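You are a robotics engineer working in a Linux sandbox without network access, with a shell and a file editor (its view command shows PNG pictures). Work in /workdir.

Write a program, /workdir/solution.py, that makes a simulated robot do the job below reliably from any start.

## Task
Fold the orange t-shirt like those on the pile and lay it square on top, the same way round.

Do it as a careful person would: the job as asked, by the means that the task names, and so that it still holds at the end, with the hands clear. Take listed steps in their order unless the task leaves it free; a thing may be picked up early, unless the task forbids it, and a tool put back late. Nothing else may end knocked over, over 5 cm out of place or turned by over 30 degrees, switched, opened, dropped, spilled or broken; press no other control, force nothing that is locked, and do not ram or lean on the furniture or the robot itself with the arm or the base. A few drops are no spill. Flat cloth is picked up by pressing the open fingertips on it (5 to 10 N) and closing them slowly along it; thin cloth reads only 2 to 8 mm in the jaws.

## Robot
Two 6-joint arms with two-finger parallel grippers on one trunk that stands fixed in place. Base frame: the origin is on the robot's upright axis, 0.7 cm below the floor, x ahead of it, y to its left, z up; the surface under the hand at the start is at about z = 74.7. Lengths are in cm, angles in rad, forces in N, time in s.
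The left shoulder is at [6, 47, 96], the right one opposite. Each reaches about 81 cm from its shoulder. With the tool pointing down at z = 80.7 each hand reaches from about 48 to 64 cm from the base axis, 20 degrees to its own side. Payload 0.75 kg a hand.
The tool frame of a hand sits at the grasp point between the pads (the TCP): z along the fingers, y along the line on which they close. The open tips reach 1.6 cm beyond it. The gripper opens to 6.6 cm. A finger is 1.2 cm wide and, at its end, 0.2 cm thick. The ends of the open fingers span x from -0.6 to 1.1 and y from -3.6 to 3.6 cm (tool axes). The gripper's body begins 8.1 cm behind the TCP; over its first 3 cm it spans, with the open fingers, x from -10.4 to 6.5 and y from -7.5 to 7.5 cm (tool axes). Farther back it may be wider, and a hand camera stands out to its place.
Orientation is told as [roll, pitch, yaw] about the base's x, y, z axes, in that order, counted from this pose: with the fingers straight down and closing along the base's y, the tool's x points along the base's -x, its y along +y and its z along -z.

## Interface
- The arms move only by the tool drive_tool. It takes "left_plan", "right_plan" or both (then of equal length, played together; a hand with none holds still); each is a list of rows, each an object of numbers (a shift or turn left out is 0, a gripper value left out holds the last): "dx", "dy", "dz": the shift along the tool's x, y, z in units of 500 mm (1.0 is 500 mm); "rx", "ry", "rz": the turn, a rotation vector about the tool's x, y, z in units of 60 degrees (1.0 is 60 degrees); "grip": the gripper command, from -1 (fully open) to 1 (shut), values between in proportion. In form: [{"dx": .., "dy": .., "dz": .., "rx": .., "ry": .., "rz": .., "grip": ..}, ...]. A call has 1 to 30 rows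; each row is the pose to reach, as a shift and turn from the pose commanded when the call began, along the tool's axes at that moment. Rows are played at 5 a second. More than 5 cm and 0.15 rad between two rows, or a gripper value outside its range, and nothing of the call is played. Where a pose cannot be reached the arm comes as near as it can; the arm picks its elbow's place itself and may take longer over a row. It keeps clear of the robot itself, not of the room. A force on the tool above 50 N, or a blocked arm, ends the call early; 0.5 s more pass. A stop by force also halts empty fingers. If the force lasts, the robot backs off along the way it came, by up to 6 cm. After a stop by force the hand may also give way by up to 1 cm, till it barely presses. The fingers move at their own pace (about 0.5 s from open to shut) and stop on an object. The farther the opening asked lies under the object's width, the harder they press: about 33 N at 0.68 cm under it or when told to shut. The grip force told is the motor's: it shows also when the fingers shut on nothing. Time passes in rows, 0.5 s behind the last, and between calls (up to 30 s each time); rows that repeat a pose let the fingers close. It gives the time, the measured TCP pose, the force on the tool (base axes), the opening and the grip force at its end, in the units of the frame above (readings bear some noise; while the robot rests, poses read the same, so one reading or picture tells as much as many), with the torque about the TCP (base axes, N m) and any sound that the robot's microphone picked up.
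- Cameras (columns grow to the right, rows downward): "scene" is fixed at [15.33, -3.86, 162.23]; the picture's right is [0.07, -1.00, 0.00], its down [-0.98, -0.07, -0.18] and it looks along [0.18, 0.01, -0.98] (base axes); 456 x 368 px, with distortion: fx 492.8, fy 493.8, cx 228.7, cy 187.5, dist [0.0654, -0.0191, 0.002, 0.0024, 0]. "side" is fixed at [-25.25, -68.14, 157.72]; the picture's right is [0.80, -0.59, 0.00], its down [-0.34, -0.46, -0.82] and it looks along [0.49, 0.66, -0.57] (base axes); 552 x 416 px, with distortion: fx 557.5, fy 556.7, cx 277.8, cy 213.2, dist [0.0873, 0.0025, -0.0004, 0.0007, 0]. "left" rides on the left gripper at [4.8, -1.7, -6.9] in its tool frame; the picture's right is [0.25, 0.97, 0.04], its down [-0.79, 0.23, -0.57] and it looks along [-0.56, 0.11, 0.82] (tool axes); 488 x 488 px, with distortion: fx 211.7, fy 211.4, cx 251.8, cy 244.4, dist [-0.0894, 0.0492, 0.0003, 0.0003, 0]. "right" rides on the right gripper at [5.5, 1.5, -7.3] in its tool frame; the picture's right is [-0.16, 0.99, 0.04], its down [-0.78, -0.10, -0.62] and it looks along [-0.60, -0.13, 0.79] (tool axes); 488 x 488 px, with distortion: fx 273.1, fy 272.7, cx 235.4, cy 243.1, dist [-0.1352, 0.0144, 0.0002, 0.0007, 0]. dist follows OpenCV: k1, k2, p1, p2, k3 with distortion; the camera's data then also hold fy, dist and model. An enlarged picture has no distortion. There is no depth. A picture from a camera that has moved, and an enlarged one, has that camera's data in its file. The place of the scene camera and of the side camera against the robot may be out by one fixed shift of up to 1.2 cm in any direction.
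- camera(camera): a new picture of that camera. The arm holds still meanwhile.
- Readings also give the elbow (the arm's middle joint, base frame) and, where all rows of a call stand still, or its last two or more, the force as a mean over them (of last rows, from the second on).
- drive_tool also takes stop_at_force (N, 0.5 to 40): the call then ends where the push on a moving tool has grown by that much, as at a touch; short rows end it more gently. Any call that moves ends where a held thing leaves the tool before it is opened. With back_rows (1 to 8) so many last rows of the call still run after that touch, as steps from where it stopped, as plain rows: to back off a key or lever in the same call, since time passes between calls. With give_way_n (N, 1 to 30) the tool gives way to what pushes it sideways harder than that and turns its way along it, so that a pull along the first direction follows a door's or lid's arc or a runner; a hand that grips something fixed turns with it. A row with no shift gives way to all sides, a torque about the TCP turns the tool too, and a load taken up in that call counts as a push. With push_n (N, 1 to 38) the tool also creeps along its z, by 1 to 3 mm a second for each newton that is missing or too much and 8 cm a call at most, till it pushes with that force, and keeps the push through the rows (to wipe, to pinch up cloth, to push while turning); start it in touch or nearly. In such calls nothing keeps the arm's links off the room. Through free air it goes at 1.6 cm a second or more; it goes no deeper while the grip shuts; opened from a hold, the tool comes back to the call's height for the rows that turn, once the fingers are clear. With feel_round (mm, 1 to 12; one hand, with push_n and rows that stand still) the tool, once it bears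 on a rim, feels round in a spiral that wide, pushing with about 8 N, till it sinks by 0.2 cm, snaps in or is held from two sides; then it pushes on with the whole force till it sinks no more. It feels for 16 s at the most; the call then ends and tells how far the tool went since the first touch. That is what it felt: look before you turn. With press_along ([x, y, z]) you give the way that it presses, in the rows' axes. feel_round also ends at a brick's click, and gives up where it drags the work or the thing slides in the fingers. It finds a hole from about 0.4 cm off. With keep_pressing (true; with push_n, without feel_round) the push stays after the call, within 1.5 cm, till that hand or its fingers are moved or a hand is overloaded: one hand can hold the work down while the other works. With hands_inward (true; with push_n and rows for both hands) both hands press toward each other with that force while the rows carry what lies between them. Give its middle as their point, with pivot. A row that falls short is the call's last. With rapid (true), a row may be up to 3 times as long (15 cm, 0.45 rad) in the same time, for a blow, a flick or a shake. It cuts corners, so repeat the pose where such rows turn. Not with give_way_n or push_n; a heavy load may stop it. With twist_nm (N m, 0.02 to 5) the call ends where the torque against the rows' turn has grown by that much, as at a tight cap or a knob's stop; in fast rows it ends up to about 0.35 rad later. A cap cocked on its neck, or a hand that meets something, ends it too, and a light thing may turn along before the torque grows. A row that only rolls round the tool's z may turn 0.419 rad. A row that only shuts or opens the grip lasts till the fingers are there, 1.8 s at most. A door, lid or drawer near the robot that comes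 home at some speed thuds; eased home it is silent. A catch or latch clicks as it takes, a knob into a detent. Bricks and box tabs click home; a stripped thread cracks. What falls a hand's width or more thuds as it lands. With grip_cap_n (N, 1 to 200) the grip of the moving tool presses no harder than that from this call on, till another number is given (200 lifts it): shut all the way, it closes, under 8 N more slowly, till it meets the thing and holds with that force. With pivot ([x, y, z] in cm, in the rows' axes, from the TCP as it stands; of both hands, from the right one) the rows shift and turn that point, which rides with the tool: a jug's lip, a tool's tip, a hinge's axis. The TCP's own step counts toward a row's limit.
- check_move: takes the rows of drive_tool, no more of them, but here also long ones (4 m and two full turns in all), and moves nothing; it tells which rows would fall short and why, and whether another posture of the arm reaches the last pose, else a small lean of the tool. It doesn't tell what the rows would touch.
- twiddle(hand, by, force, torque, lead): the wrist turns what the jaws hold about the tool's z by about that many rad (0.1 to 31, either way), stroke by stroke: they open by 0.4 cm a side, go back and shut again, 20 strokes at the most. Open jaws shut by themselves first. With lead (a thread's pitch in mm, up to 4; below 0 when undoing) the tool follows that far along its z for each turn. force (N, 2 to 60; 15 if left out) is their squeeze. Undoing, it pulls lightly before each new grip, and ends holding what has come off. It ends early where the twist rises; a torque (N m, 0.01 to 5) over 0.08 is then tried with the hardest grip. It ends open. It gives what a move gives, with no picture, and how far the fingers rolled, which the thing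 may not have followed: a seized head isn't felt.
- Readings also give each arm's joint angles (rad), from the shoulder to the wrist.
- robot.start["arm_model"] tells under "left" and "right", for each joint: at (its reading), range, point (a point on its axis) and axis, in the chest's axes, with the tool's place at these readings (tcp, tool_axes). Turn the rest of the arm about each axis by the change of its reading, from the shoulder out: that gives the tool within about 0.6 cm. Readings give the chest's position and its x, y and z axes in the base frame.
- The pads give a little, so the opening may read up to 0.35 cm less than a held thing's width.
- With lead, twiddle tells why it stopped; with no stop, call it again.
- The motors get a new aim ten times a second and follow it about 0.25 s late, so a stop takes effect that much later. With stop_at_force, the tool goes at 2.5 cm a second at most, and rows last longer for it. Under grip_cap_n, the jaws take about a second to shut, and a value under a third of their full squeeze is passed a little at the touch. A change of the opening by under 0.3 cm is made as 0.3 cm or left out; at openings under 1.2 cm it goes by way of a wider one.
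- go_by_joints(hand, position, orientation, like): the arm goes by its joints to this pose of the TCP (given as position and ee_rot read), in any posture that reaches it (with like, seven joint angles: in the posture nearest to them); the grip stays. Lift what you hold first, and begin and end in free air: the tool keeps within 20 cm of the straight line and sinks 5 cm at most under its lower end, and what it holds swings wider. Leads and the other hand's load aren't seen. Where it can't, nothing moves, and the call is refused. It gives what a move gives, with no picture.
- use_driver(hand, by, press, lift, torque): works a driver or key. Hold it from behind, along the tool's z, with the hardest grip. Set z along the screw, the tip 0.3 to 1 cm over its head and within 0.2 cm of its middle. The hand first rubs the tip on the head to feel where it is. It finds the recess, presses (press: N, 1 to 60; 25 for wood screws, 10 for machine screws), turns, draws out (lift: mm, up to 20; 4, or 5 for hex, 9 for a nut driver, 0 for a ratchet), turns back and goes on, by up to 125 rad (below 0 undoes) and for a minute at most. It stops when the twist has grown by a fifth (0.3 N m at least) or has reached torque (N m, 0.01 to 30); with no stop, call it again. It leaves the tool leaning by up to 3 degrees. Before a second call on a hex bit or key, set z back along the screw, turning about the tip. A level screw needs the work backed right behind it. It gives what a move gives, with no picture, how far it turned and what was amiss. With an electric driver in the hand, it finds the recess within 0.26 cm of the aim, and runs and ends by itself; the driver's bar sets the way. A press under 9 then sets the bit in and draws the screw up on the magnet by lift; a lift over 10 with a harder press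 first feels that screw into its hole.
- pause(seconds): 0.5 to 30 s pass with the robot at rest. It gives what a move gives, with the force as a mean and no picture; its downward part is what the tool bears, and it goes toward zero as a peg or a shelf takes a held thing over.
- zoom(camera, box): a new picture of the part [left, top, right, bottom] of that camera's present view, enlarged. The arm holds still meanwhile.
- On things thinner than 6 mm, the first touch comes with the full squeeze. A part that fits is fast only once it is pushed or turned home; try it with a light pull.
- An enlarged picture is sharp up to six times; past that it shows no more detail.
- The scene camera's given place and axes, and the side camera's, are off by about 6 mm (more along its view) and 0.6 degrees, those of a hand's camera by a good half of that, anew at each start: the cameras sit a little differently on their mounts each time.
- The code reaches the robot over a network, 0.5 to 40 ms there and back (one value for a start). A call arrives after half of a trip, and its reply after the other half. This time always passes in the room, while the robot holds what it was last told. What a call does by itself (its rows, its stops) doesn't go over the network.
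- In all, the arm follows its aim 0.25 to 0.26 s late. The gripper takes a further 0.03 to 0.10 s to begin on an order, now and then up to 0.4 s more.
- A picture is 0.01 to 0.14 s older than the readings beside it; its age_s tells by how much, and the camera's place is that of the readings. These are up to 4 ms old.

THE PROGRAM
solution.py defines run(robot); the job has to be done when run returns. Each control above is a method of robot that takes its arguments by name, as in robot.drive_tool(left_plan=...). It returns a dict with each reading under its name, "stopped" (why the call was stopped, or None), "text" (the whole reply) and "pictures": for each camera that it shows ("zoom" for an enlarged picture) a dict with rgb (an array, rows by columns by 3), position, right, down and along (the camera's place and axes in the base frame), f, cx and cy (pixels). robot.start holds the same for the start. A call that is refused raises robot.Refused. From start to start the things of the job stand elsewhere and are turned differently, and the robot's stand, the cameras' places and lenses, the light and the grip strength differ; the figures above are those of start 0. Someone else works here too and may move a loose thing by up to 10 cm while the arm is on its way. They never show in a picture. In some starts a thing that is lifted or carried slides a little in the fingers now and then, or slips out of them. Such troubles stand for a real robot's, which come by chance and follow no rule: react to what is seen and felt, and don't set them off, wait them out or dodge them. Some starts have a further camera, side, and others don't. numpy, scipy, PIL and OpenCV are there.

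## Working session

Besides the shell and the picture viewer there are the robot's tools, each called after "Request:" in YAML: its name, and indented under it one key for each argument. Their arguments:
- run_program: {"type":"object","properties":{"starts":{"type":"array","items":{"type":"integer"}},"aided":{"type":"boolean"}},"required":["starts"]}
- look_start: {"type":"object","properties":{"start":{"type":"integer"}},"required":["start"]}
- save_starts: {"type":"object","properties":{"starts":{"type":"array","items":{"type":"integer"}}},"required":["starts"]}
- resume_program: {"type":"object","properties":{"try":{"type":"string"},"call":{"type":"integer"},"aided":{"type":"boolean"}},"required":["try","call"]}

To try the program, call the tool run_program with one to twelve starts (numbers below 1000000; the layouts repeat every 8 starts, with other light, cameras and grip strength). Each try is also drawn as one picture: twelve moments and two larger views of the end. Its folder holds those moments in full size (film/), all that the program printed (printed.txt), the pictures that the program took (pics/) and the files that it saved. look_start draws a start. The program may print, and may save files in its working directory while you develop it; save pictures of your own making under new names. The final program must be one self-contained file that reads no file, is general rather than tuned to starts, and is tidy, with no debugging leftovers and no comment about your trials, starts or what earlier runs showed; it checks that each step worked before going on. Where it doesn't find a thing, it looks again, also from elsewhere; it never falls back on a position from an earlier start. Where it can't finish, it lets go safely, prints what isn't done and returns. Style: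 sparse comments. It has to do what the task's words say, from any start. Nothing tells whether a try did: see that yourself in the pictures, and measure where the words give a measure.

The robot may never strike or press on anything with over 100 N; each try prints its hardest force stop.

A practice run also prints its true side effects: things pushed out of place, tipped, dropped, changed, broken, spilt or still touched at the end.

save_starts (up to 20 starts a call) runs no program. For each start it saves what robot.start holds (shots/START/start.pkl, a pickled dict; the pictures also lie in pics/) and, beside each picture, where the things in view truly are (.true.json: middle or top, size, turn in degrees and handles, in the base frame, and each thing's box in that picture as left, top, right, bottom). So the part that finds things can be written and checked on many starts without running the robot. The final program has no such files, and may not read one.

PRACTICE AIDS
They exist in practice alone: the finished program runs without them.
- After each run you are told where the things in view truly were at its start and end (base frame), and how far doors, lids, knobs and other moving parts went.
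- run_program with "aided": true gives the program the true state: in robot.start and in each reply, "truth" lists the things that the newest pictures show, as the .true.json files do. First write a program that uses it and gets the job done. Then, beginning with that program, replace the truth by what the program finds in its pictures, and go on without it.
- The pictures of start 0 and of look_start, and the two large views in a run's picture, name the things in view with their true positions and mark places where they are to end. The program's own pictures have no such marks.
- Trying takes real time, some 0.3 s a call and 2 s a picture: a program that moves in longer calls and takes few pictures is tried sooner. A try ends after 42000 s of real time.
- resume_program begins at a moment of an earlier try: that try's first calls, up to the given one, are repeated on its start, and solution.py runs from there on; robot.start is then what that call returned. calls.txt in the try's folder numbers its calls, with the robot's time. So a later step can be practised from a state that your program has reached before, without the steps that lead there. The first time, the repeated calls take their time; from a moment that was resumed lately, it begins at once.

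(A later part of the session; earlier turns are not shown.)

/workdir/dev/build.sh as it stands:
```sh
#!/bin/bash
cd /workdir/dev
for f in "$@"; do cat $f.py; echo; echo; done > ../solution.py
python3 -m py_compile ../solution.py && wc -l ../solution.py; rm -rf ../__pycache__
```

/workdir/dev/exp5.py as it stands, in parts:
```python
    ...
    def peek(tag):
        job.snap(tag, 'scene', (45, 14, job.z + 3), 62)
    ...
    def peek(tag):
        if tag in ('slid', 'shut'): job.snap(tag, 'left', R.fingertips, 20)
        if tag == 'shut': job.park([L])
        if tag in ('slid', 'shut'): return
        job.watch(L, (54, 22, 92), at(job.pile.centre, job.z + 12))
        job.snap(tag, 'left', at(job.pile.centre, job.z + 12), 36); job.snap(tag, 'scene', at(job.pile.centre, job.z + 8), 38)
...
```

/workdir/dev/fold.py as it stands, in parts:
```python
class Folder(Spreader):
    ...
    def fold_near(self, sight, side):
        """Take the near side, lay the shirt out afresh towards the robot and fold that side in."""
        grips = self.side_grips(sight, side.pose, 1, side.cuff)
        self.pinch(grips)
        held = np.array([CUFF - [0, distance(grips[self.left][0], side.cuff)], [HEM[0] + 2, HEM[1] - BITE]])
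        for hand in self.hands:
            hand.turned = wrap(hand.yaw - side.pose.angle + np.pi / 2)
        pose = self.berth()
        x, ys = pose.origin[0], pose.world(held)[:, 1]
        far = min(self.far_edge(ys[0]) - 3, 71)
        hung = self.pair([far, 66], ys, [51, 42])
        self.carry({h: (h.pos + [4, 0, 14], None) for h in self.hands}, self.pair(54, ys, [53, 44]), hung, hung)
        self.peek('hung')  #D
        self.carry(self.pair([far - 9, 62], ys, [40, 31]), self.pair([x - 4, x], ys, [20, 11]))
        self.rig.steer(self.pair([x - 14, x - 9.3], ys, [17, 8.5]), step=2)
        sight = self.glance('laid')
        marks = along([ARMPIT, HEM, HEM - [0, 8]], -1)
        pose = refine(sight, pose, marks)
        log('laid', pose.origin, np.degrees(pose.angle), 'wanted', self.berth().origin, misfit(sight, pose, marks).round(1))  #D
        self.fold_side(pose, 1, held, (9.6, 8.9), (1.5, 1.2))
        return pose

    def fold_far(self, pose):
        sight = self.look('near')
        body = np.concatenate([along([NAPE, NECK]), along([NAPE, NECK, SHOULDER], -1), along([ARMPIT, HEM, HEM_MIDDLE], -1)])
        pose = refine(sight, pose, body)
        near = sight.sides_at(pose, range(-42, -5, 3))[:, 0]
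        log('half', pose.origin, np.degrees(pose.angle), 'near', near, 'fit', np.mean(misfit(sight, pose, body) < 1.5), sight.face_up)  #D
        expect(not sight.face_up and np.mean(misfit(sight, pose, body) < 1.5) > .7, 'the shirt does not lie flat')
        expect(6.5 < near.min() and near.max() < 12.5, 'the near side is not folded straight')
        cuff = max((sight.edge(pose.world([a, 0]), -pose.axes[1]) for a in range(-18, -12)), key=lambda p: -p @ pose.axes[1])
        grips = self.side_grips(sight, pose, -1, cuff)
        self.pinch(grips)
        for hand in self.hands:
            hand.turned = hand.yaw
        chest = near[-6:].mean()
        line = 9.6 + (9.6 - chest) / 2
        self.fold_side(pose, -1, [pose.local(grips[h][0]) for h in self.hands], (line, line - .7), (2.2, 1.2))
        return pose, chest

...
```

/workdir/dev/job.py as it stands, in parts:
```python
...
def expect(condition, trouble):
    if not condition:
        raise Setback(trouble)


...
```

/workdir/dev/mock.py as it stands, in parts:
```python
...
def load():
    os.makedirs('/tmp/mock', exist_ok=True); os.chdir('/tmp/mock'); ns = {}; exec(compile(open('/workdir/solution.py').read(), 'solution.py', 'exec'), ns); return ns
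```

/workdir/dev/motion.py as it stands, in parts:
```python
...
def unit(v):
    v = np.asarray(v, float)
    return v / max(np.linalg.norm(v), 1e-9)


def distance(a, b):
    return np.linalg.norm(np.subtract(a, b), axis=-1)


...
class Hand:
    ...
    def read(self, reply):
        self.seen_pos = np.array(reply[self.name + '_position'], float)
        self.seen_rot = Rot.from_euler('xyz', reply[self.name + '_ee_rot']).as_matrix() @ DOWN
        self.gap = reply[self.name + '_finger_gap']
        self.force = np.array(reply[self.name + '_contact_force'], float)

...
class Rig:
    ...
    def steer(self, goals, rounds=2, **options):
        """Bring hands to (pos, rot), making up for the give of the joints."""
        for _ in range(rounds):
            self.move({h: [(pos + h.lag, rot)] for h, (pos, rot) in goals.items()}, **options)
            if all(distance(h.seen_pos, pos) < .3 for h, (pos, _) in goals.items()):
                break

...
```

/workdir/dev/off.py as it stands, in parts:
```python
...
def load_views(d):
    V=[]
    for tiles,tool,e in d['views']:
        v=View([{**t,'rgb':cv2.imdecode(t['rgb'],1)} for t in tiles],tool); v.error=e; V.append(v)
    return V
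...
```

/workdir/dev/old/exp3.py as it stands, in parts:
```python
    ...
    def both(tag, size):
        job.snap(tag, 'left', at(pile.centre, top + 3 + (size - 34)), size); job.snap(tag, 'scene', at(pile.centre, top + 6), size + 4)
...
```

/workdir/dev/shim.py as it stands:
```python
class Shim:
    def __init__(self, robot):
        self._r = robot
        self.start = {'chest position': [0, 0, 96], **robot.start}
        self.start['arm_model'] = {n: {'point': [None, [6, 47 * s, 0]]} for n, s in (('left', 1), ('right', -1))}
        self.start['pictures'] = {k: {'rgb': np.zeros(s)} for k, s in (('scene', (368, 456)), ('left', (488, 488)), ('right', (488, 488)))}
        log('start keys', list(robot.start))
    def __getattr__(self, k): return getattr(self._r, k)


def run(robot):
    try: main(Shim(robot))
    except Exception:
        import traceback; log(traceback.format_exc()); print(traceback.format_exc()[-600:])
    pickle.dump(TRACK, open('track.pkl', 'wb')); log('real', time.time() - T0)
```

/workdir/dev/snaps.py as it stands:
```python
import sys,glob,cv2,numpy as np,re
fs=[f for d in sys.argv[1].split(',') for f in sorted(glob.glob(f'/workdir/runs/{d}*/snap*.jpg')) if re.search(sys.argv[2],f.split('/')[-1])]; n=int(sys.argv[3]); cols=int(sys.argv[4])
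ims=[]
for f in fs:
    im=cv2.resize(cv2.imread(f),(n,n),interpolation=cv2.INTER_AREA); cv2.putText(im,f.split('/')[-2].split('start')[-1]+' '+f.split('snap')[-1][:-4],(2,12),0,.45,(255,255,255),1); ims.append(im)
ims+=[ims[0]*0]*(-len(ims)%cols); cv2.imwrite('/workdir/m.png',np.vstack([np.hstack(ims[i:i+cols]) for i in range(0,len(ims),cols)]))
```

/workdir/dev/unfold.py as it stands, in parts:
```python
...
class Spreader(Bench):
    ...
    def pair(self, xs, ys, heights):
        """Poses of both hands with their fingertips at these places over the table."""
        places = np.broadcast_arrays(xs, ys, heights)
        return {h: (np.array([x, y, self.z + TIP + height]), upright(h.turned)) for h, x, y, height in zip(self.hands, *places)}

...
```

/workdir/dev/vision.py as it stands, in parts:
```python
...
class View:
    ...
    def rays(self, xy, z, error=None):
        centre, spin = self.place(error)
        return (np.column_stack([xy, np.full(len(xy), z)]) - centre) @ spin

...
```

View /workdir/m.png

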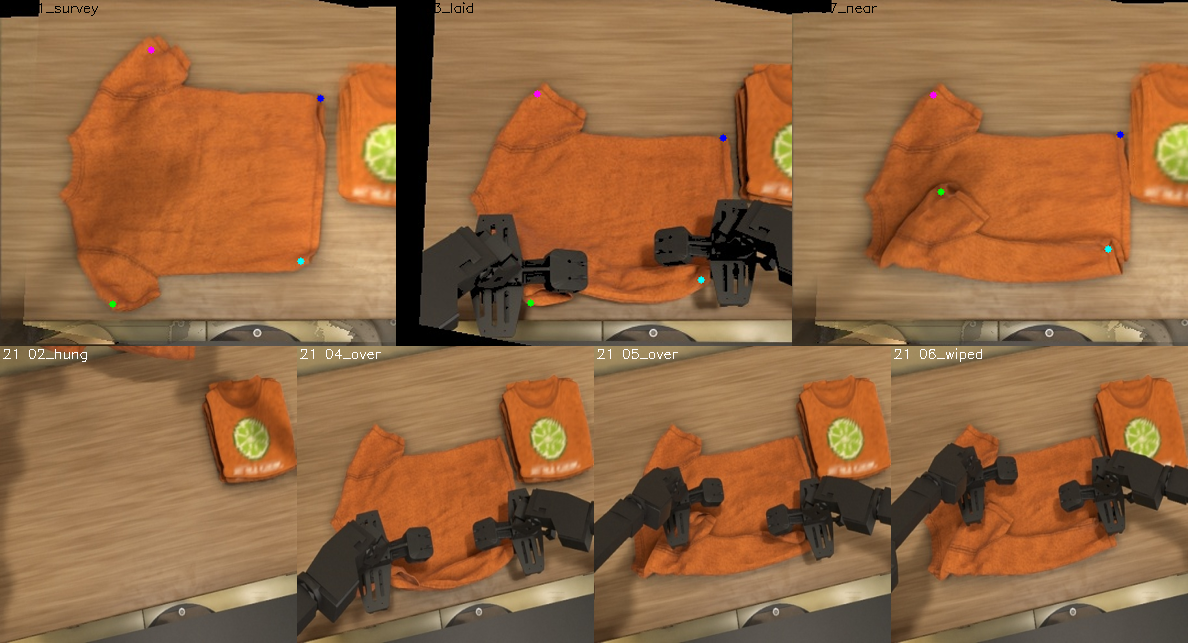

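```bash
cd /workdir/dev; cat > raw.py <<'E'
exec(open('/workdir/dev/off.py').read())
ims=[]; x,y,size=map(float,sys.argv[1].split(',')); n=int(sys.argv[2])
for spec in sys.argv[3:]:
    f,ks=spec.split(':'); d=pickle.load(open(glob.glob('/workdir/runs/'+f+'*.pkl')[0],'rb')); V=load_views(d)
    for k in ks:
        v=V[int(k)]; r=v.rays(np.array([[x,y]]),d['z']+1)[0]; w=unit(r); a=unit(np.cross(w,[1,0,.3])); b=np.cross(w,a); g=np.linspace(-size/2,size/2,n); R=r+g[None,:,None]*a+g[:,None,None]*b; im=np.zeros((n,n,3),'u1')
        for t in v.tiles:
            D=R@t['along']; o=cv2.remap(t['rgb'],(R@t['right']/D*t['f']+t['cx']).astype('f4'),(R@t['down']/D*t['f']+t['cy']).astype('f4'),cv2.INTER_CUBIC); im=np.maximum(im,o)
        ims.append(im[...,::-1])
cv2.imwrite('/workdir/m.png',np.hstack(ims))
E
python3 raw.py 39,28,28 330 012_start21/look07:034 008_start21/look10:04; sed -i 's/^    if not full:\n.*//' off.py
```

```text
(no output)
```

View /workdir/m.png

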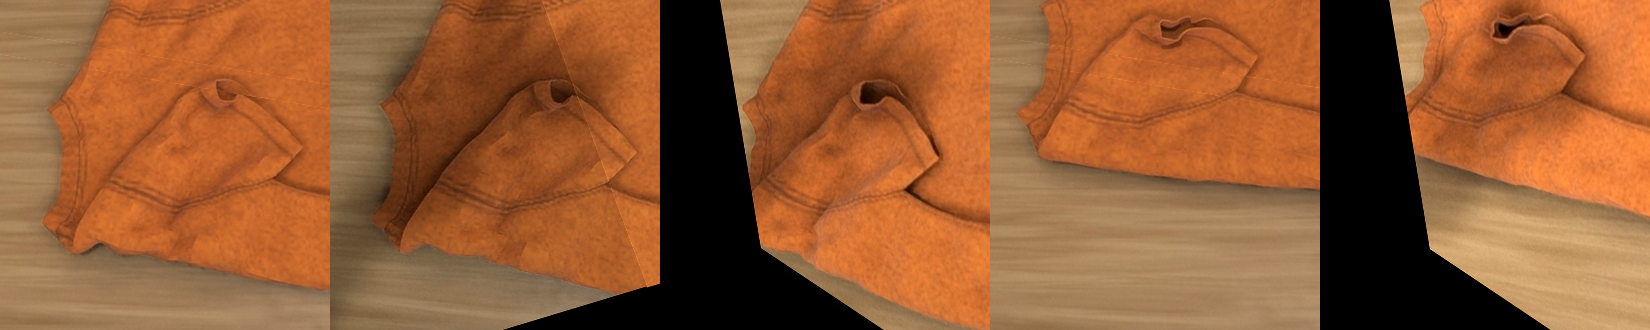

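```bash
cd /workdir/dev; python3 - <<'E'
s=open('fold.py').read()
s=s.replace("""self.pair([x - 4, x], ys, [20, 11]))
        self.rig.steer(self.pair([x - 14, x - 9.3], ys, [17, 8.5]), step=2)
""","""self.pair([x - 6, x - 1], ys, [17, 9]))
        self.rig.steer(self.pair([x - 17, x - 10], ys, [11, 5]), 1, step=2)
        self.peek('dragged')  #D
        self.rig.steer(self.pair([x - 17, x - 11], ys, [5, 2.5]), 1, step=2)
""").replace("(9.6, 8.9), (1.5, 1.2)","(9.9, 8.9), (1.5, 1.2)").replace("CUFF - [0, distance(grips[self.left][0], side.cuff)]","CUFF - [-1, distance(grips[self.left][0], side.cuff)]")
s=s.replace("expect(6.5 < near.min()","expect(5.5 < near.min()")
open('fold.py','w').write(s)
E
cat > both.sh <<'E'
#!/bin/bash
# both.sh RUN startK lookregex scale cols snapregex px cols
cd /workdir/dev; python3 mont.py $1 $2 "$3" $4 $5 ${YY:-50,-14}; cp ../m.png ../m1.png; python3 snaps.py $1_$2 "$6" $7 $8; python3 -c "
import cv2,numpy as np
a,b=cv2.imread('/workdir/m1.png'),cv2.imread('/workdir/m.png'); w=max(a.shape[1],b.shape[1]); p=lambda i:np.pad(i,((0,0),(0,w-i.shape[1]),(0,0))); cv2.imwrite('/workdir/m.png',np.vstack([p(a),p(b)]))"
E
chmod +x both.sh; sed -i 's/print(traceback.format_exc()\[-600:\])/print(traceback.format_exc()[-150:])/' shim.py; ./build.sh motion vision scene shirt job unfold fold stack shim exp5
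```

```text
1246 ../solution.py
```

Request:
resume_program:
  try: "007_start21"
  call: 188
  aided: true

```text
start 21: the program ran to its end; ended at 358 s after 186 calls; force stops 0; side effects: none; picture: runs/013_start21/film.png
truly, at the start (base frame, cm): orange t-shirt middle [46.9, 9.9, 76.9], its own corners (two of the hem, then the upper outer ends) [[41.6, 13.6, 74.0], [47.7, 13.1, 75.9], [52.3, 3.9, 73.9], [41.3, 17.0, 73.9]], the middle of its top edge [58.8, 10.7, 74.0], 20% lying open; folded orange t-shirt middle [53.8, -19.8, 78.7]; folded orange t-shirt middle [53.7, -20.4, 76.7]; folded orange t-shirt middle [54.3, -19.7, 74.8]
truly, at the end (base frame, cm): orange t-shirt middle [40.7, 13.7, 75.5], its own corners (two of the hem, then the upper outer ends) [[45.1, 26.3, 78.2], [39.5, 18.6, 75.4], [44.5, 13.8, 75.8], [36.8, 15.0, 75.6]], the middle of its top edge [39.7, 26.0, 74.4], 24% lying open; folded orange t-shirt middle [54.0, -19.9, 78.7]; folded orange t-shirt middle [53.7, -20.3, 76.7]; folded orange t-shirt middle [54.3, -19.7, 74.7]
^
Refused: row 7 steps farther than a row can; nothing moved
```

```bash
cd /workdir/dev; sed -n '/LOOK 1 /,$p' ../runs/013_start21/log.txt | grep -vE '^  [lr] |^    ' | cut -c1-330; ./both.sh 013 start21 'near|far|drawn|hem|shoved' 1 5 '_over|wiped|drawn|shoved' 228 7
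```

```text
LOOK 1 survey area 1623 [[62.2, -6.3, 75.3], [32.6, -2.6, 74.0], [24.7, 31.6, 75.8], [71.0, 24.5, 74.6]] [48.7, 38.8, 74.2] 0.89 real 19
pinch left [28.1  30.69] 1 [  0.   0. -89.]
pinch right [35.95 -3.12] 1 [ 0.  0. 91.]
LOOK 4 laid area 1345 [[55.3, -6.5, 75.1], [27.4, -2.0, 76.9], [22.2, 29.4, 80.5], [64.4, 27.6, 74.7]] [39.9, 38.9, 74.5] 0.85 real 152
laid [39.96 39.88] 89.3145348981644 wanted [39.   41.41] [1.  0.5 0.3 0.2 0.1 0.2 0.2 0.3 0.3 0.3 0.3 0.4 0.3 0.3 0.3 0.2 0.1 0.2 0.3 0.3 0.3 0.3 0.2 0.2 0.2 0.1 0.2 0.5 0.1 0.2 0.2 0.1 0.2 0.3 0.2]
fold side 1 [[-13.0, 22.01293677952358], [-44.6, 12.6]] (9.9, 8.9) [[41.4206539501995, 26.860385513357826], [33.63020619825995, -4.648669621976097]]
LOOK 8 near area 1267 [[56.4, -6.5, 75.1], [34.7, -4.0, 76.3], [46.1, 26.3, 76.6], [64.3, 27.6, 74.7]] [40.0, 38.9, 74.2] 0.7 real 247
half [40.14 40.04] 89.58936665899299 near [ 9.5  9.8 10.  10.1 10.1  9.9  9.7  9.5  9.2  9.   8.6  8.2  7.8] fit 1.0 False
pinch left [61.65 26.88] 180 [ -0. -14. -76.]
pinch right [52.82 -4.96] 180 [  0. -19.  70.]
fold side -1 [[-13.0, -21.599999999999998], [-44.900000000000006, -13.000000000000002]] (np.float64(10.041666666666666), np.float64(9.341666666666667)) [[39.133927950927436, 27.04252091488003], [46.105120764844635, -4.908261090435424]]
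LOOK 12 far area 854 [[43.7, -5.5, 77.3], [35.7, -4.3, 76.3], [44.9, 25.9, 76.2], [37.0, 27.6, 75.9]] [40.6, 38.6, 74.2] 0.48 real 387
strip [43.15 38.85] 84.39401125213462 widths [14.5 16.3 17.8 18.9 19.9 20.4 20.2 20.4 20.2 20.  19.8 19.5 19.1] middles [ 0.55  0.35  0.1  -0.15 -0.35 -0.4  -0.3  -0.1  -0.1   0.1   0.1   0.15  0.25] hems [-44.8 -47. ] chest 8.716666666666667
pinch left [45.61 -2.89] 67 [ -0. -22. -23.]
pinch right [31.47 -3.71] 67 [  0.   0. 162.]
LOOK 14 drawn area 241 [[44.2, -13.4, 94.0], [36.7, -15.9, 89.7], [44.3, 6.8, 76.2], [36.6, 9.1, 75.9]] [41.0, 19.9, 74.0] 0.4 real 493
drawn 20.106659086266184 pull 12.0 true 18.705346829182297 [np.float64(18.669817068143118), np.float64(17.990742312486702)]
LOOK 18 hem area 433 [[45.2, 23.3, 78.5], [40.0, 15.5, 75.4], [45.3, 11.1, 75.8], [37.5, 11.8, 75.6]] [39.7, 23.0, 74.4] 0.25 real 623
packet [42.   11.65] 98.82027002239282 size 22.7 19.9 fill 0.96 [[ 11.2  12.   11.4  11.3  11.5  11.7  12.4  11.8]
 [ -9.8 -10.2 -10.5 -10.6 -10.8 -11.1 -11.4 -11.4]] [[ 11.   10.7  10.6  10.1  10.    9.8   9.5   9. ]
 [ -9.9  -9.6  -9.5  -9.8  -9.8  -9.9 -10.  -10.2]] [[32.3, 21.8, 74.2], [32.4, -1.5, 76.1], [52.5, 3.7, 76.2], [50.1, 21.8, 74.2]] 6.550000000000011
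shove [44.11 -1.91] [43.03  5.  ] True
Traceback (most recent call last):
  File "solution.py", line 1203, in run
  File "solution.py", line 1233, in main
  File "solution.py", line 764, in look
  File "solution.py", line 725, in shoot
  File "solution.py", line 717, in park
  File "solution.py", line 177, in move
  File "solution.py", line 145, in play
Refused: row 7 steps farther than a row can; nothing moved

real 659.7282092571259
```

View /workdir/m.png

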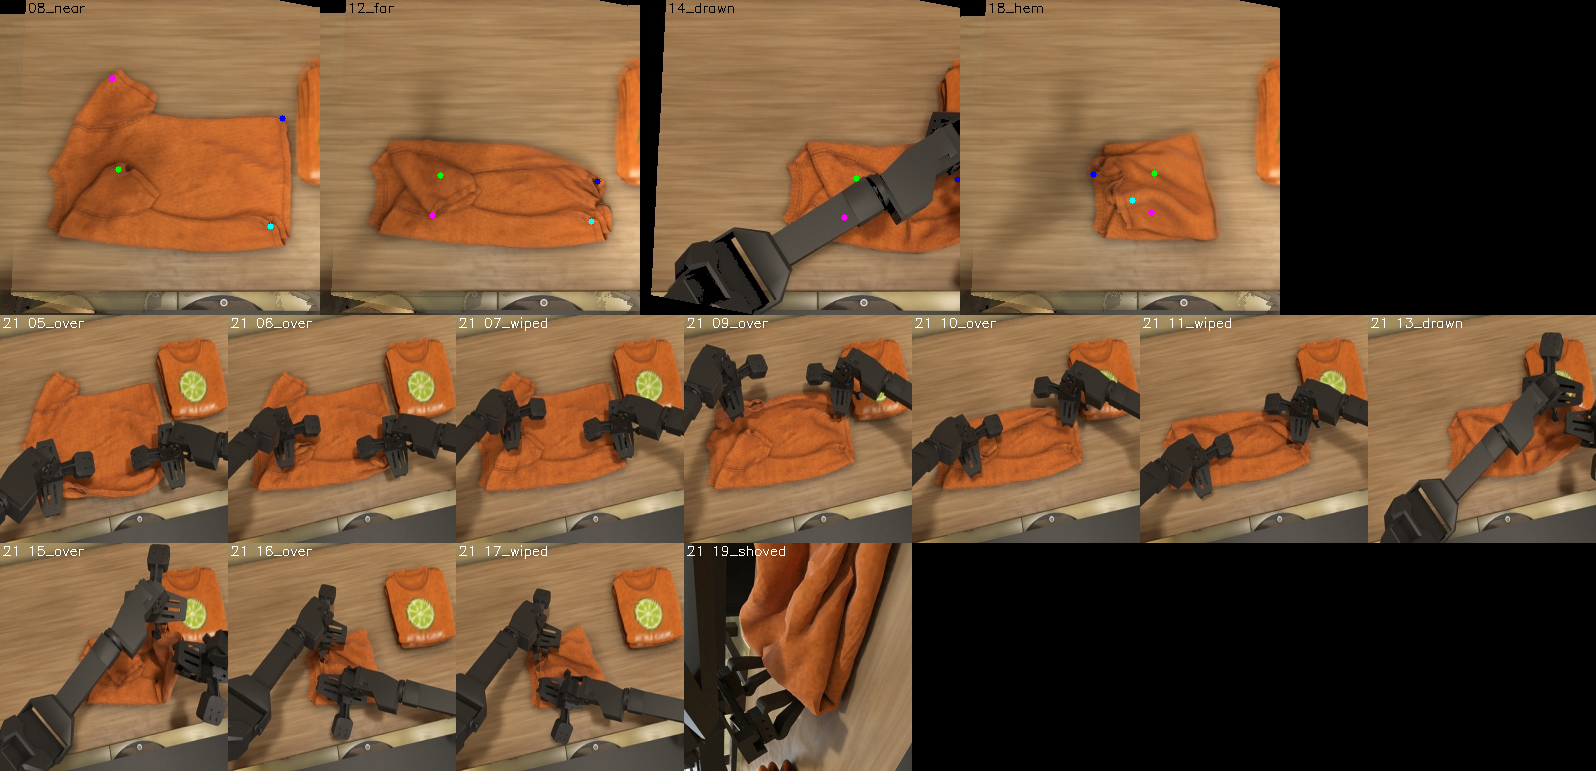

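```bash
cd /workdir/dev; sed -n '/^half/,/^packet/p' ../runs/013_start21/log.txt | grep -E '^  [lr] ' | grep -v ' 1[12][0-9]\. *\]' | awk 'NR<=28 && $1=="r" || NR>28' | cut -c3-100; tail -n 32 ../runs/013_start21/log.txt | grep -E '^  [lr] |!'; python3 raw.py 42,-2,24 330 013_start21/look12:24; cp ../m.png ../m1.png;  python3 raw.py 42,15,28 330 013_start21/look18:034; python3 -c "
import cv2,numpy as np
cv2.imwrite('/workdir/m.png',np.hstack([cv2.imread('/workdir/m1.png'),cv2.imread('/workdir/m.png')]))"
```

```text
r t267.7 (4s) cmd [54.7 -6.5 79. ] err [-0.5 -0.1 -0.7] F [1.9 3.1 3.2] gap 4.53 
r t268.4 (5s) cmd [55.2 -6.5 76.9] err [-0.9 -0.  -0.9] F [-10.3  -7.4   4.8] gap 4.53 
r t269.2 (7s) cmd [55.6 -6.5 77.1] err [-1.  -0.  -1.1] F [-12.5  -8.3   2.8] gap 4.53 
r t271.7 (26s) cmd [53.5 -5.7 77.1] err [ 1.1 -0.2 -1.8] F [9.6 4.3 7.4] gap 0.31 {'push_n': 6}
r t274.1 (22s) cmd [48.2 -4.4 80.2] err [-0.4 -0.3 -2.1] F [-10.4 -11.8   1.2] gap 0.31 
r t274.8 (6s) cmd [49.5 -4.6 81.5] err [-0.9 -0.2 -3.2] F [-4.3 -4.  -2.2] gap 0.31 
r t276.7 (16s) cmd [47.  -4.7 79.8] err [-0.1 -0.4 -1.9] F [-10.  -11.2   0.9] gap 0.31 
r t277.5 (7s) cmd [46.2 -4.6 78.6] err [-0.  -0.2 -2.1] F [6.2 5.  0.4] gap 0.31 
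r t278.2 (8s) cmd [46.1 -4.7 78.7] err [-0.2 -0.4 -2.8] F [11.  11.2 -1.8] gap 0.31 
r t280.0 (15s) cmd [41.6 -4.7 78.7] err [-0.2 -0.5 -3. ] F [ 9.9  9.7 -4.1] gap 2.51 
r t281.1 (6s) cmd [41.6 -4.7 88.7] err [-0.3 -0.5 -3.4] F [ 1.2 -1.  -4.2] gap 2.51 
r t294.3 (2s) cmd [ 34.  -24.   99.8] err [-0.1  0.2 -0.8] F [3.8 3.9 1.1] gap 6.56 
r t297.4 (5s) cmd [30.6 -6.3 79.1] err [-0.  -0.3 -0.5] F [1.3 0.7 2.5] gap 5.37 
r t298.1 (7s) cmd [30.6 -6.  76.8] err [-0.1 -0.7 -0.5] F [-1.3 -2.5  2.3] gap 5.37 
r t298.9 (10s) cmd [30.7 -5.6 76.9] err [-0.2 -0.8 -0.7] F [-2.7 -7.1  1.6] gap 5.35 
l t301.4 (35s) cmd [44.6 -3.3 76.7] err [-0.5 -0.9 -0.1] F [ 4. -8.  8.] gap 0.66 {'push_n': 6}
r t301.4 (35s) cmd [31.5 -3.  76.9] err [-0.  -0.6 -1.6] F [-4.7 -8.9  9.5] gap 0.20 {'push_n': 6}
l t303.5 (19s) cmd [46.2  3.1 93.4] err [-0.4  0.2 -3.1] F [-0.3 -1.2 -4. ] gap 0.66 
r t303.5 (19s) cmd [32.1  2.3 93.4] err [-0.1 -0.5 -1.6] F [ -5.9 -11.7  -1.7] gap 0.20 
l t305.8 (19s) cmd [ 44.2 -14.   96.1] err [ 0.1  0.6 -2.1] F [-7.3 13.2 -1.6] gap 0.62 
r t305.8 (19s) cmd [ 30.4 -15.2  95.1] err [-0.3  0.1 -1.4] F [4.  6.4 0.2] gap 0.20 
l t306.6 (5s) cmd [ 43.7 -14.5  95. ] err [ 0.3  0.4 -1.4] F [0.4 0.7 1.8] gap 0.59 
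r t306.6 (5s) cmd [ 30.6 -15.7  94.9] err [-0.3  0.  -1.4] F [ 4.   7.6 -0.6] gap 0.20 
l t308.6 (17s) cmd [45.4 -4.8 96. ] err [-0.3  0.1 -3.6] F [ 1.1 -1.  -3.4] gap 0.62 
r t308.6 (17s) cmd [31.6 -4.9 96.9] err [-0.2 -0.5 -1.3] F [-0.8 -1.5  0.4] gap 0.18 
l t309.5 (6s) cmd [46.  -4.5 98.3] err [-0.3  0.1 -3.8] F [ 2.  -1.6 -3.3] gap 0.62 
r t309.5 (6s) cmd [31.5 -4.3 96.8] err [-0.2 -0.7 -1.4] F [-3.4 -7.2 -0.9] gap 0.18 
l t312.9 (29s) cmd [48.  14.  81.7] err [-0.3 -0.1 -0.7] F [ 0.5 -1.2  2.3] gap 0.59 
r t312.9 (29s) cmd [33.7 15.5 79.2] err [-0.1 -0.8 -1.9] F [ -6.1 -15.1   1.9] gap 0.18 
l t313.8 (11s) cmd [48.  14.2 78.6] err [-0.3 -0.1 -0.5] F [ 0.5 -1.4  4. ] gap 0.59 
r t313.8 (11s) cmd [33.6 15.6 79.6] err [ 0.  -0.8 -2.1] F [ -6.  -13.    1.8] gap 0.18 
l t315.6 (22s) cmd [48.5 18.6 78.6] err [-0.7 -0.2 -1.6] F [ 6.9 -6.8 -0.5] gap 2.53 
r t315.6 (22s) cmd [34.  20.1 79.6] err [-0.  -0.9 -2. ] F [ -5.2 -14.3   2.8] gap 2.49 
l t316.7 (11s) cmd [48.5 18.6 88.6] err [-0.7  0.3 -2.4] F [-1.1 -0.8 -3.5] gap 2.51 
r t316.7 (11s) cmd [34.  20.1 89.6] err [ 0.  -0.5 -3.5] F [ 7.8 15.7 -2.8] gap 2.49 
r t323.1 (2s) cmd [ 36.  -10.   93.8] err [-0.2 -0.1 -1.9] F [6.3 7.6 0.2] gap 2.49 
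r t324.8 (1s) cmd [39.1 -2.  79.4] err [-0.4 -0.7 -1.2] F [-4.7 -7.4  2. ] gap 6.58 
r t325.7 (2s) cmd [39.6 -1.3 77.6] err [-0.4 -0.8 -1.4] F [ -7.5 -10.2   1.8] gap 6.58 
r t326.7 (2s) cmd [39.1 -2.  84.4] err [-0.3 -0.4 -2.5] F [ 8.   9.7 -2.9] gap 6.58 
r t328.0 (1s) cmd [34.7 -1.6 79.4] err [-0.1 -0.2 -0.9] F [1.3 0.8 2.1] gap 6.58 
r t329.1 (1s) cmd [34.8 -1.3 77.2] err [-0.3 -0.7 -1.2] F [-3.2 -6.6  2.3] gap 6.58 
r t330.0 (1s) cmd [34.7 -1.6 84.4] err [-0.6 -0.9 -2.9] F [ 0.2 -0.1 -3.4] gap 6.58 
r t331.6 (1s) cmd [43.6 -2.4 79.4] err [-0.3 -0.5 -1.1] F [-7.5 -7.9  2.2] gap 6.58 
r t332.7 (1s) cmd [43.9 -1.9 77.4] err [-0.4 -0.8 -1.4] F [ -9.3 -11.8   1.6] gap 6.58 
r t333.6 (1s) cmd [43.6 -2.4 84.4] err [-0.5 -0.8 -3.3] F [ 0.3 -0.3 -4.3] gap 6.58 
  r t355.5 (12s) cmd [43.1  5.1 76.3] err [ 0.8 -1.7 -1.2] F [-10.6 -16.7   6.4] gap 6.56 
  r t356.4 (8s) cmd [42.3  6.1 76.8] err [-0.1 -0.8 -1.6] F [ 4.2  4.  -0.5] gap 6.58 
  r t357.9 (9s) cmd [42.5  4.7 88.8] err [-0.6 -0.3 -3.1] F [ 2.2  1.7 -4.3] gap 6.58 
```

View /workdir/m.png

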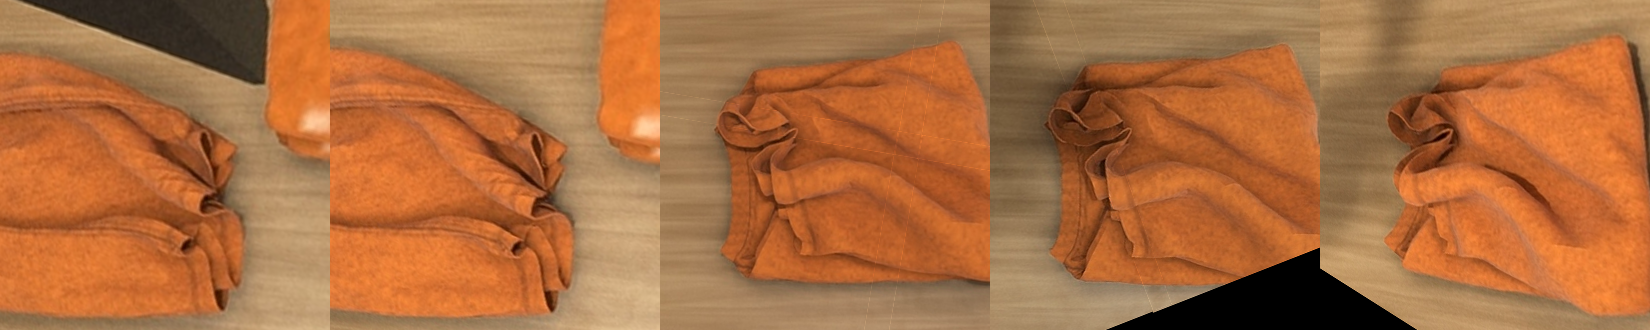

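```bash
cd /workdir/dev && wc -l *.py && cat motion.py
```

```text
   36 exp5.py
  111 fold.py
   25 ik.py
  213 job.py
   82 mock.py
   18 mont.py
  205 motion.py
   26 off.py
   10 raw.py
  172 scene.py
   15 shim.py
   72 shirt.py
    6 snaps.py
   77 stack.py
   15 t_mock.py
    8 t_pile.py
   18 t_pile2.py
   15 t_side.py
  108 unfold.py
   24 util.py
  217 vision.py
 1473 total
import time, pickle  #D
import cv2
import numpy as np
from scipy import ndimage
from scipy.optimize import least_squares
from scipy.spatial.transform import Rotation as Rot

DOWN = np.diag([-1., 1., -1.])
UP = np.array([0., 0., 1.])
OPEN, SHUT = -1., 1.
HAND_LENGTH, ARM_REACH, TIP, JAWS = 20., 59.3, 1.6, 6.6
BODY = np.array([[x, y, z] for x in (-10.4, 6.5) for y in (-7.5, 7.5) for z in (-8.1, -11.1)])
LOG = open('log.txt', 'w'); TRACK = []; T0 = time.time()  #D
def log(*a): print(*a, file=LOG, flush=True)  #D
np.set_printoptions(precision=2, suppress=True, linewidth=200)  #D


def unit(v):
    v = np.asarray(v, float)
    return v / max(np.linalg.norm(v), 1e-9)


def distance(a, b):
    return np.linalg.norm(np.subtract(a, b), axis=-1)


def heading(v):
    return np.arctan2(v[1], v[0])


def wrap(a, period=2 * np.pi):
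    return (a + period / 2) % period - period / 2


def turn(vector):
    return Rot.from_rotvec(vector).as_matrix()


def at(xy, z):
    return np.array([xy[0], xy[1], z], float)


def upright(yaw, tilt=0):
    """The fingers down, closing across the heading yaw, and tilted towards that heading."""
    return turn(yaw * UP) @ turn([0, -tilt, 0]) @ DOWN


def opening(gap):
    return 1 - 2 * gap / JAWS


class Hand:
    def __init__(self, name, start):
        self.name = name
        self.side = 1 if name == 'left' else -1
        self.shoulder = np.array(start['chest position']) + start['arm_model'][name]['point'][1]
        self.grip = OPEN
        self.read(start)
        self.pos, self.rot = self.seen_pos, self.seen_rot
        self.adrift = True

    def read(self, reply):
        self.seen_pos = np.array(reply[self.name + '_position'], float)
        self.seen_rot = Rot.from_euler('xyz', reply[self.name + '_ee_rot']).as_matrix() @ DOWN
        self.gap = reply[self.name + '_finger_gap']
        self.force = np.array(reply[self.name + '_contact_force'], float)

    @property
    def yaw(self):
        return heading(self.rot[:, 1]) - np.pi / 2

    @property
    def lag(self):
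        return self.pos - self.seen_pos

    @property
    def fingertips(self):
        return self.seen_pos + TIP * self.seen_rot[:, 2]

    def outward(self, pos):
        return heading(np.asarray(pos)[:2] - self.shoulder[:2])

    def stretch(self, pos, rot):
        """Distance of the wrist from the shoulder; more where the shoulder or the wrist would bend too far."""
        wrist = pos - HAND_LENGTH * rot[..., 2] - self.shoulder
        length, flat = np.linalg.norm(wrist, axis=-1), np.linalg.norm(wrist[..., :2], axis=-1)
        rise, elbow = np.arcsin(wrist[..., 2] / length), np.arccos(np.minimum(length / 60, 1))
        lean = np.sum(wrist[..., :2] * rot[..., :2, 2], axis=-1) / flat
        bend = np.arccos(np.clip(lean * np.cos(rise - elbow) + rot[..., 2, 2] * np.sin(rise - elbow), -1, 1))
        return np.maximum(length, ARM_REACH + 10 * np.maximum(.13 - rise - elbow, bend - 2.12))

    def reaching(self, pos, rot):
        """rot, leaned away from the shoulder as far as is needed to reach pos."""
        if self.stretch(pos, rot) <= ARM_REACH:
            return rot
        a = self.outward(pos)
        options = Rot.from_rotvec(np.outer(np.arange(0, 2, .02), [np.sin(a), -np.cos(a), 0])).as_matrix() @ rot
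        return options[np.argmin(np.maximum(self.stretch(pos, options), ARM_REACH))]

    def pinching(self, spot, closing):
        """Orientation that sets both fingertips on spot, closing along that heading as nearly as reach allows."""
        out = self.outward(spot)
        off = wrap(closing + np.pi / 2 - out, np.pi)
        for share in (1, .8, .6, .4, .2, 0):
            for tilt in np.arange(0, .4 if share > .5 else .66, .02):
                rot = upright(out + share * off, tilt)
                if self.stretch(spot - TIP * rot[:, 2], rot) <= ARM_REACH - .5:
                    return rot

    def spare(self, xy):
        """How far xy lies inside the ring on the table where this hand can pinch."""
        return np.minimum(70 - distance(xy, self.shoulder[:2]), np.asarray(xy)[..., 0] - 25)


class Rig:
    def __init__(self, robot):
        self.robot = robot
        self.hands = self.left, self.right = Hand('left', robot.start), Hand('right', robot.start)
        self.last = robot.start
        self.floor = -np.inf

    def note(self, reply):
        self.last = reply
        for hand in self.hands:
            hand.read(reply)

    def clear_of_table(self, pos, rot, grip):
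        half = JAWS * (1 - grip) / 4 + .3
        tips = np.array([[0, half, TIP], [0, -half, TIP]])
        lowest = pos[2] + min((tips @ rot[2]).min(), (BODY @ rot[2]).min() - 1.5)
        return pos + max(0, self.floor - lowest) * UP, rot, grip

    def play(self, paths, **options):
        """Drive through rows of (pos, rot, grip); False if the robot stopped on the way."""
        for first in range(0, len(next(iter(paths.values()))), 30):
            plans, ends = {}, {}
            for hand, path in paths.items():
                rows = plans[hand.name + '_plan'] = []
                for pose in path[first:first + 30]:
                    pos, rot, grip = ends[hand] = self.clear_of_table(*pose)
                    shift = hand.rot.T @ (pos - hand.pos) / 50
                    spin = Rot.from_matrix(hand.rot.T @ rot).as_rotvec() / (np.pi / 3)
                    rows.append(dict(zip(('dx', 'dy', 'dz', 'rx', 'ry', 'rz', 'grip'), map(float, [*shift, *spin, grip]))))
            t = time.time()  #D
            self.note(self.robot.drive_tool(**plans, **options))
            stopped = self.last['stopped'] or 'out of reach' in self.last['text']
            for hand in paths:
                hand.pos, hand.rot, hand.grip = ends[hand]
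                if stopped:
                    hand.pos, hand.rot, hand.adrift = hand.seen_pos, hand.seen_rot, True
                log('  %s t%.1f (%.0fs) cmd %s err %s F %s gap %.2f %s' % (hand.name[0], self.last['clock'], time.time() - t, hand.pos.round(1), -hand.lag.round(1), hand.force, hand.gap, options or ''))  #D
            TRACK.extend((h.name, [self.clear_of_table(*p) for p in paths[h][first:first + 30]], self.last.get(h.name + '_joint angles'), h.seen_pos, h.seen_rot, h.force, dict(options), stopped) for h in paths)  #D
            extra = [l for l in self.last['text'].split('\n') if l and not l.startswith(('left_', 'right_', 'clock', 'chest', 'left joints', 'right joints')) and 'stops so far' not in l]  #D
            if extra or self.last['stopped']: log('  !', self.last['stopped'], extra)  #D
            if stopped:
                return False
        return True

    def move(self, routes, step=4.4, rest=0, **options):
        """routes: for each hand a list of (pos, rot[, grip]), None for as before; legs of both hands run in step."""
        paths = {hand: [] for hand in routes}
        state = {hand: (hand.pos, hand.rot, hand.grip) for hand in routes}
        for leg in zip(*routes.values()):
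            goals = {}
            for hand, (pos, rot, *grip) in zip(routes, leg):
                pos = state[hand][0] if pos is None else np.asarray(pos, float)
                goals[hand] = pos, hand.reaching(pos, state[hand][1] if rot is None else rot), grip[0] if grip else state[hand][2]
            count = max(1, *(int(np.ceil(distance(goals[h][0], state[h][0]) / step)) for h in routes))
            while True:
                legs = {hand: self.between(hand, state[hand], goals[hand], count) for hand in routes}
                if count > 90 or all(self.smooth([state[h], *legs[h]]) for h in routes):
                    break
                count += 1 + count // 15
            for hand in routes:
                paths[hand] += legs[hand]
                state[hand] = legs[hand][-1]
        return self.play({hand: paths[hand] + [state[hand]] * rest for hand in routes}, **options)

    def steer(self, goals, rounds=2, **options):
        """Bring hands to (pos, rot), making up for the give of the joints."""
        for _ in range(rounds):
            self.move({h: [(pos + h.lag, rot)] for h, (pos, rot) in goals.items()}, **options)
            if all(distance(h.seen_pos, pos) < .3 for h, (pos, _) in goals.items()):
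                break

    def between(self, hand, a, b, count):
        spin = Rot.from_matrix(b[1] @ a[1].T).as_rotvec()
        poses = []
        for t in np.arange(1, count + 1) / count:
            pos, rot = a[0] + t * (b[0] - a[0]), turn(t * spin) @ a[1]
            if hand.stretch(pos, rot) > ARM_REACH + .3:
                rot = hand.reaching(pos, rot)
            poses.append(self.clear_of_table(pos, rot, a[2] + t * (b[2] - a[2])))
        return poses

    @staticmethod
    def smooth(poses):
        return all(Rot.from_matrix(a[1].T @ b[1]).magnitude() < .147 and distance(a[0], b[0]) < 4.9 for a, b in zip(poses, poses[1:]))

    def settle(self, hand):
        """Make the commanded pose known again after a stop or a push."""
        if hand.adrift:
            angles = Rot.from_matrix(hand.rot @ DOWN.T).as_euler('xyz')
            self.note(self.robot.go_by_joints(hand=hand.name, position=hand.pos.tolist(), orientation=angles.tolist()))
            hand.adrift = False
```

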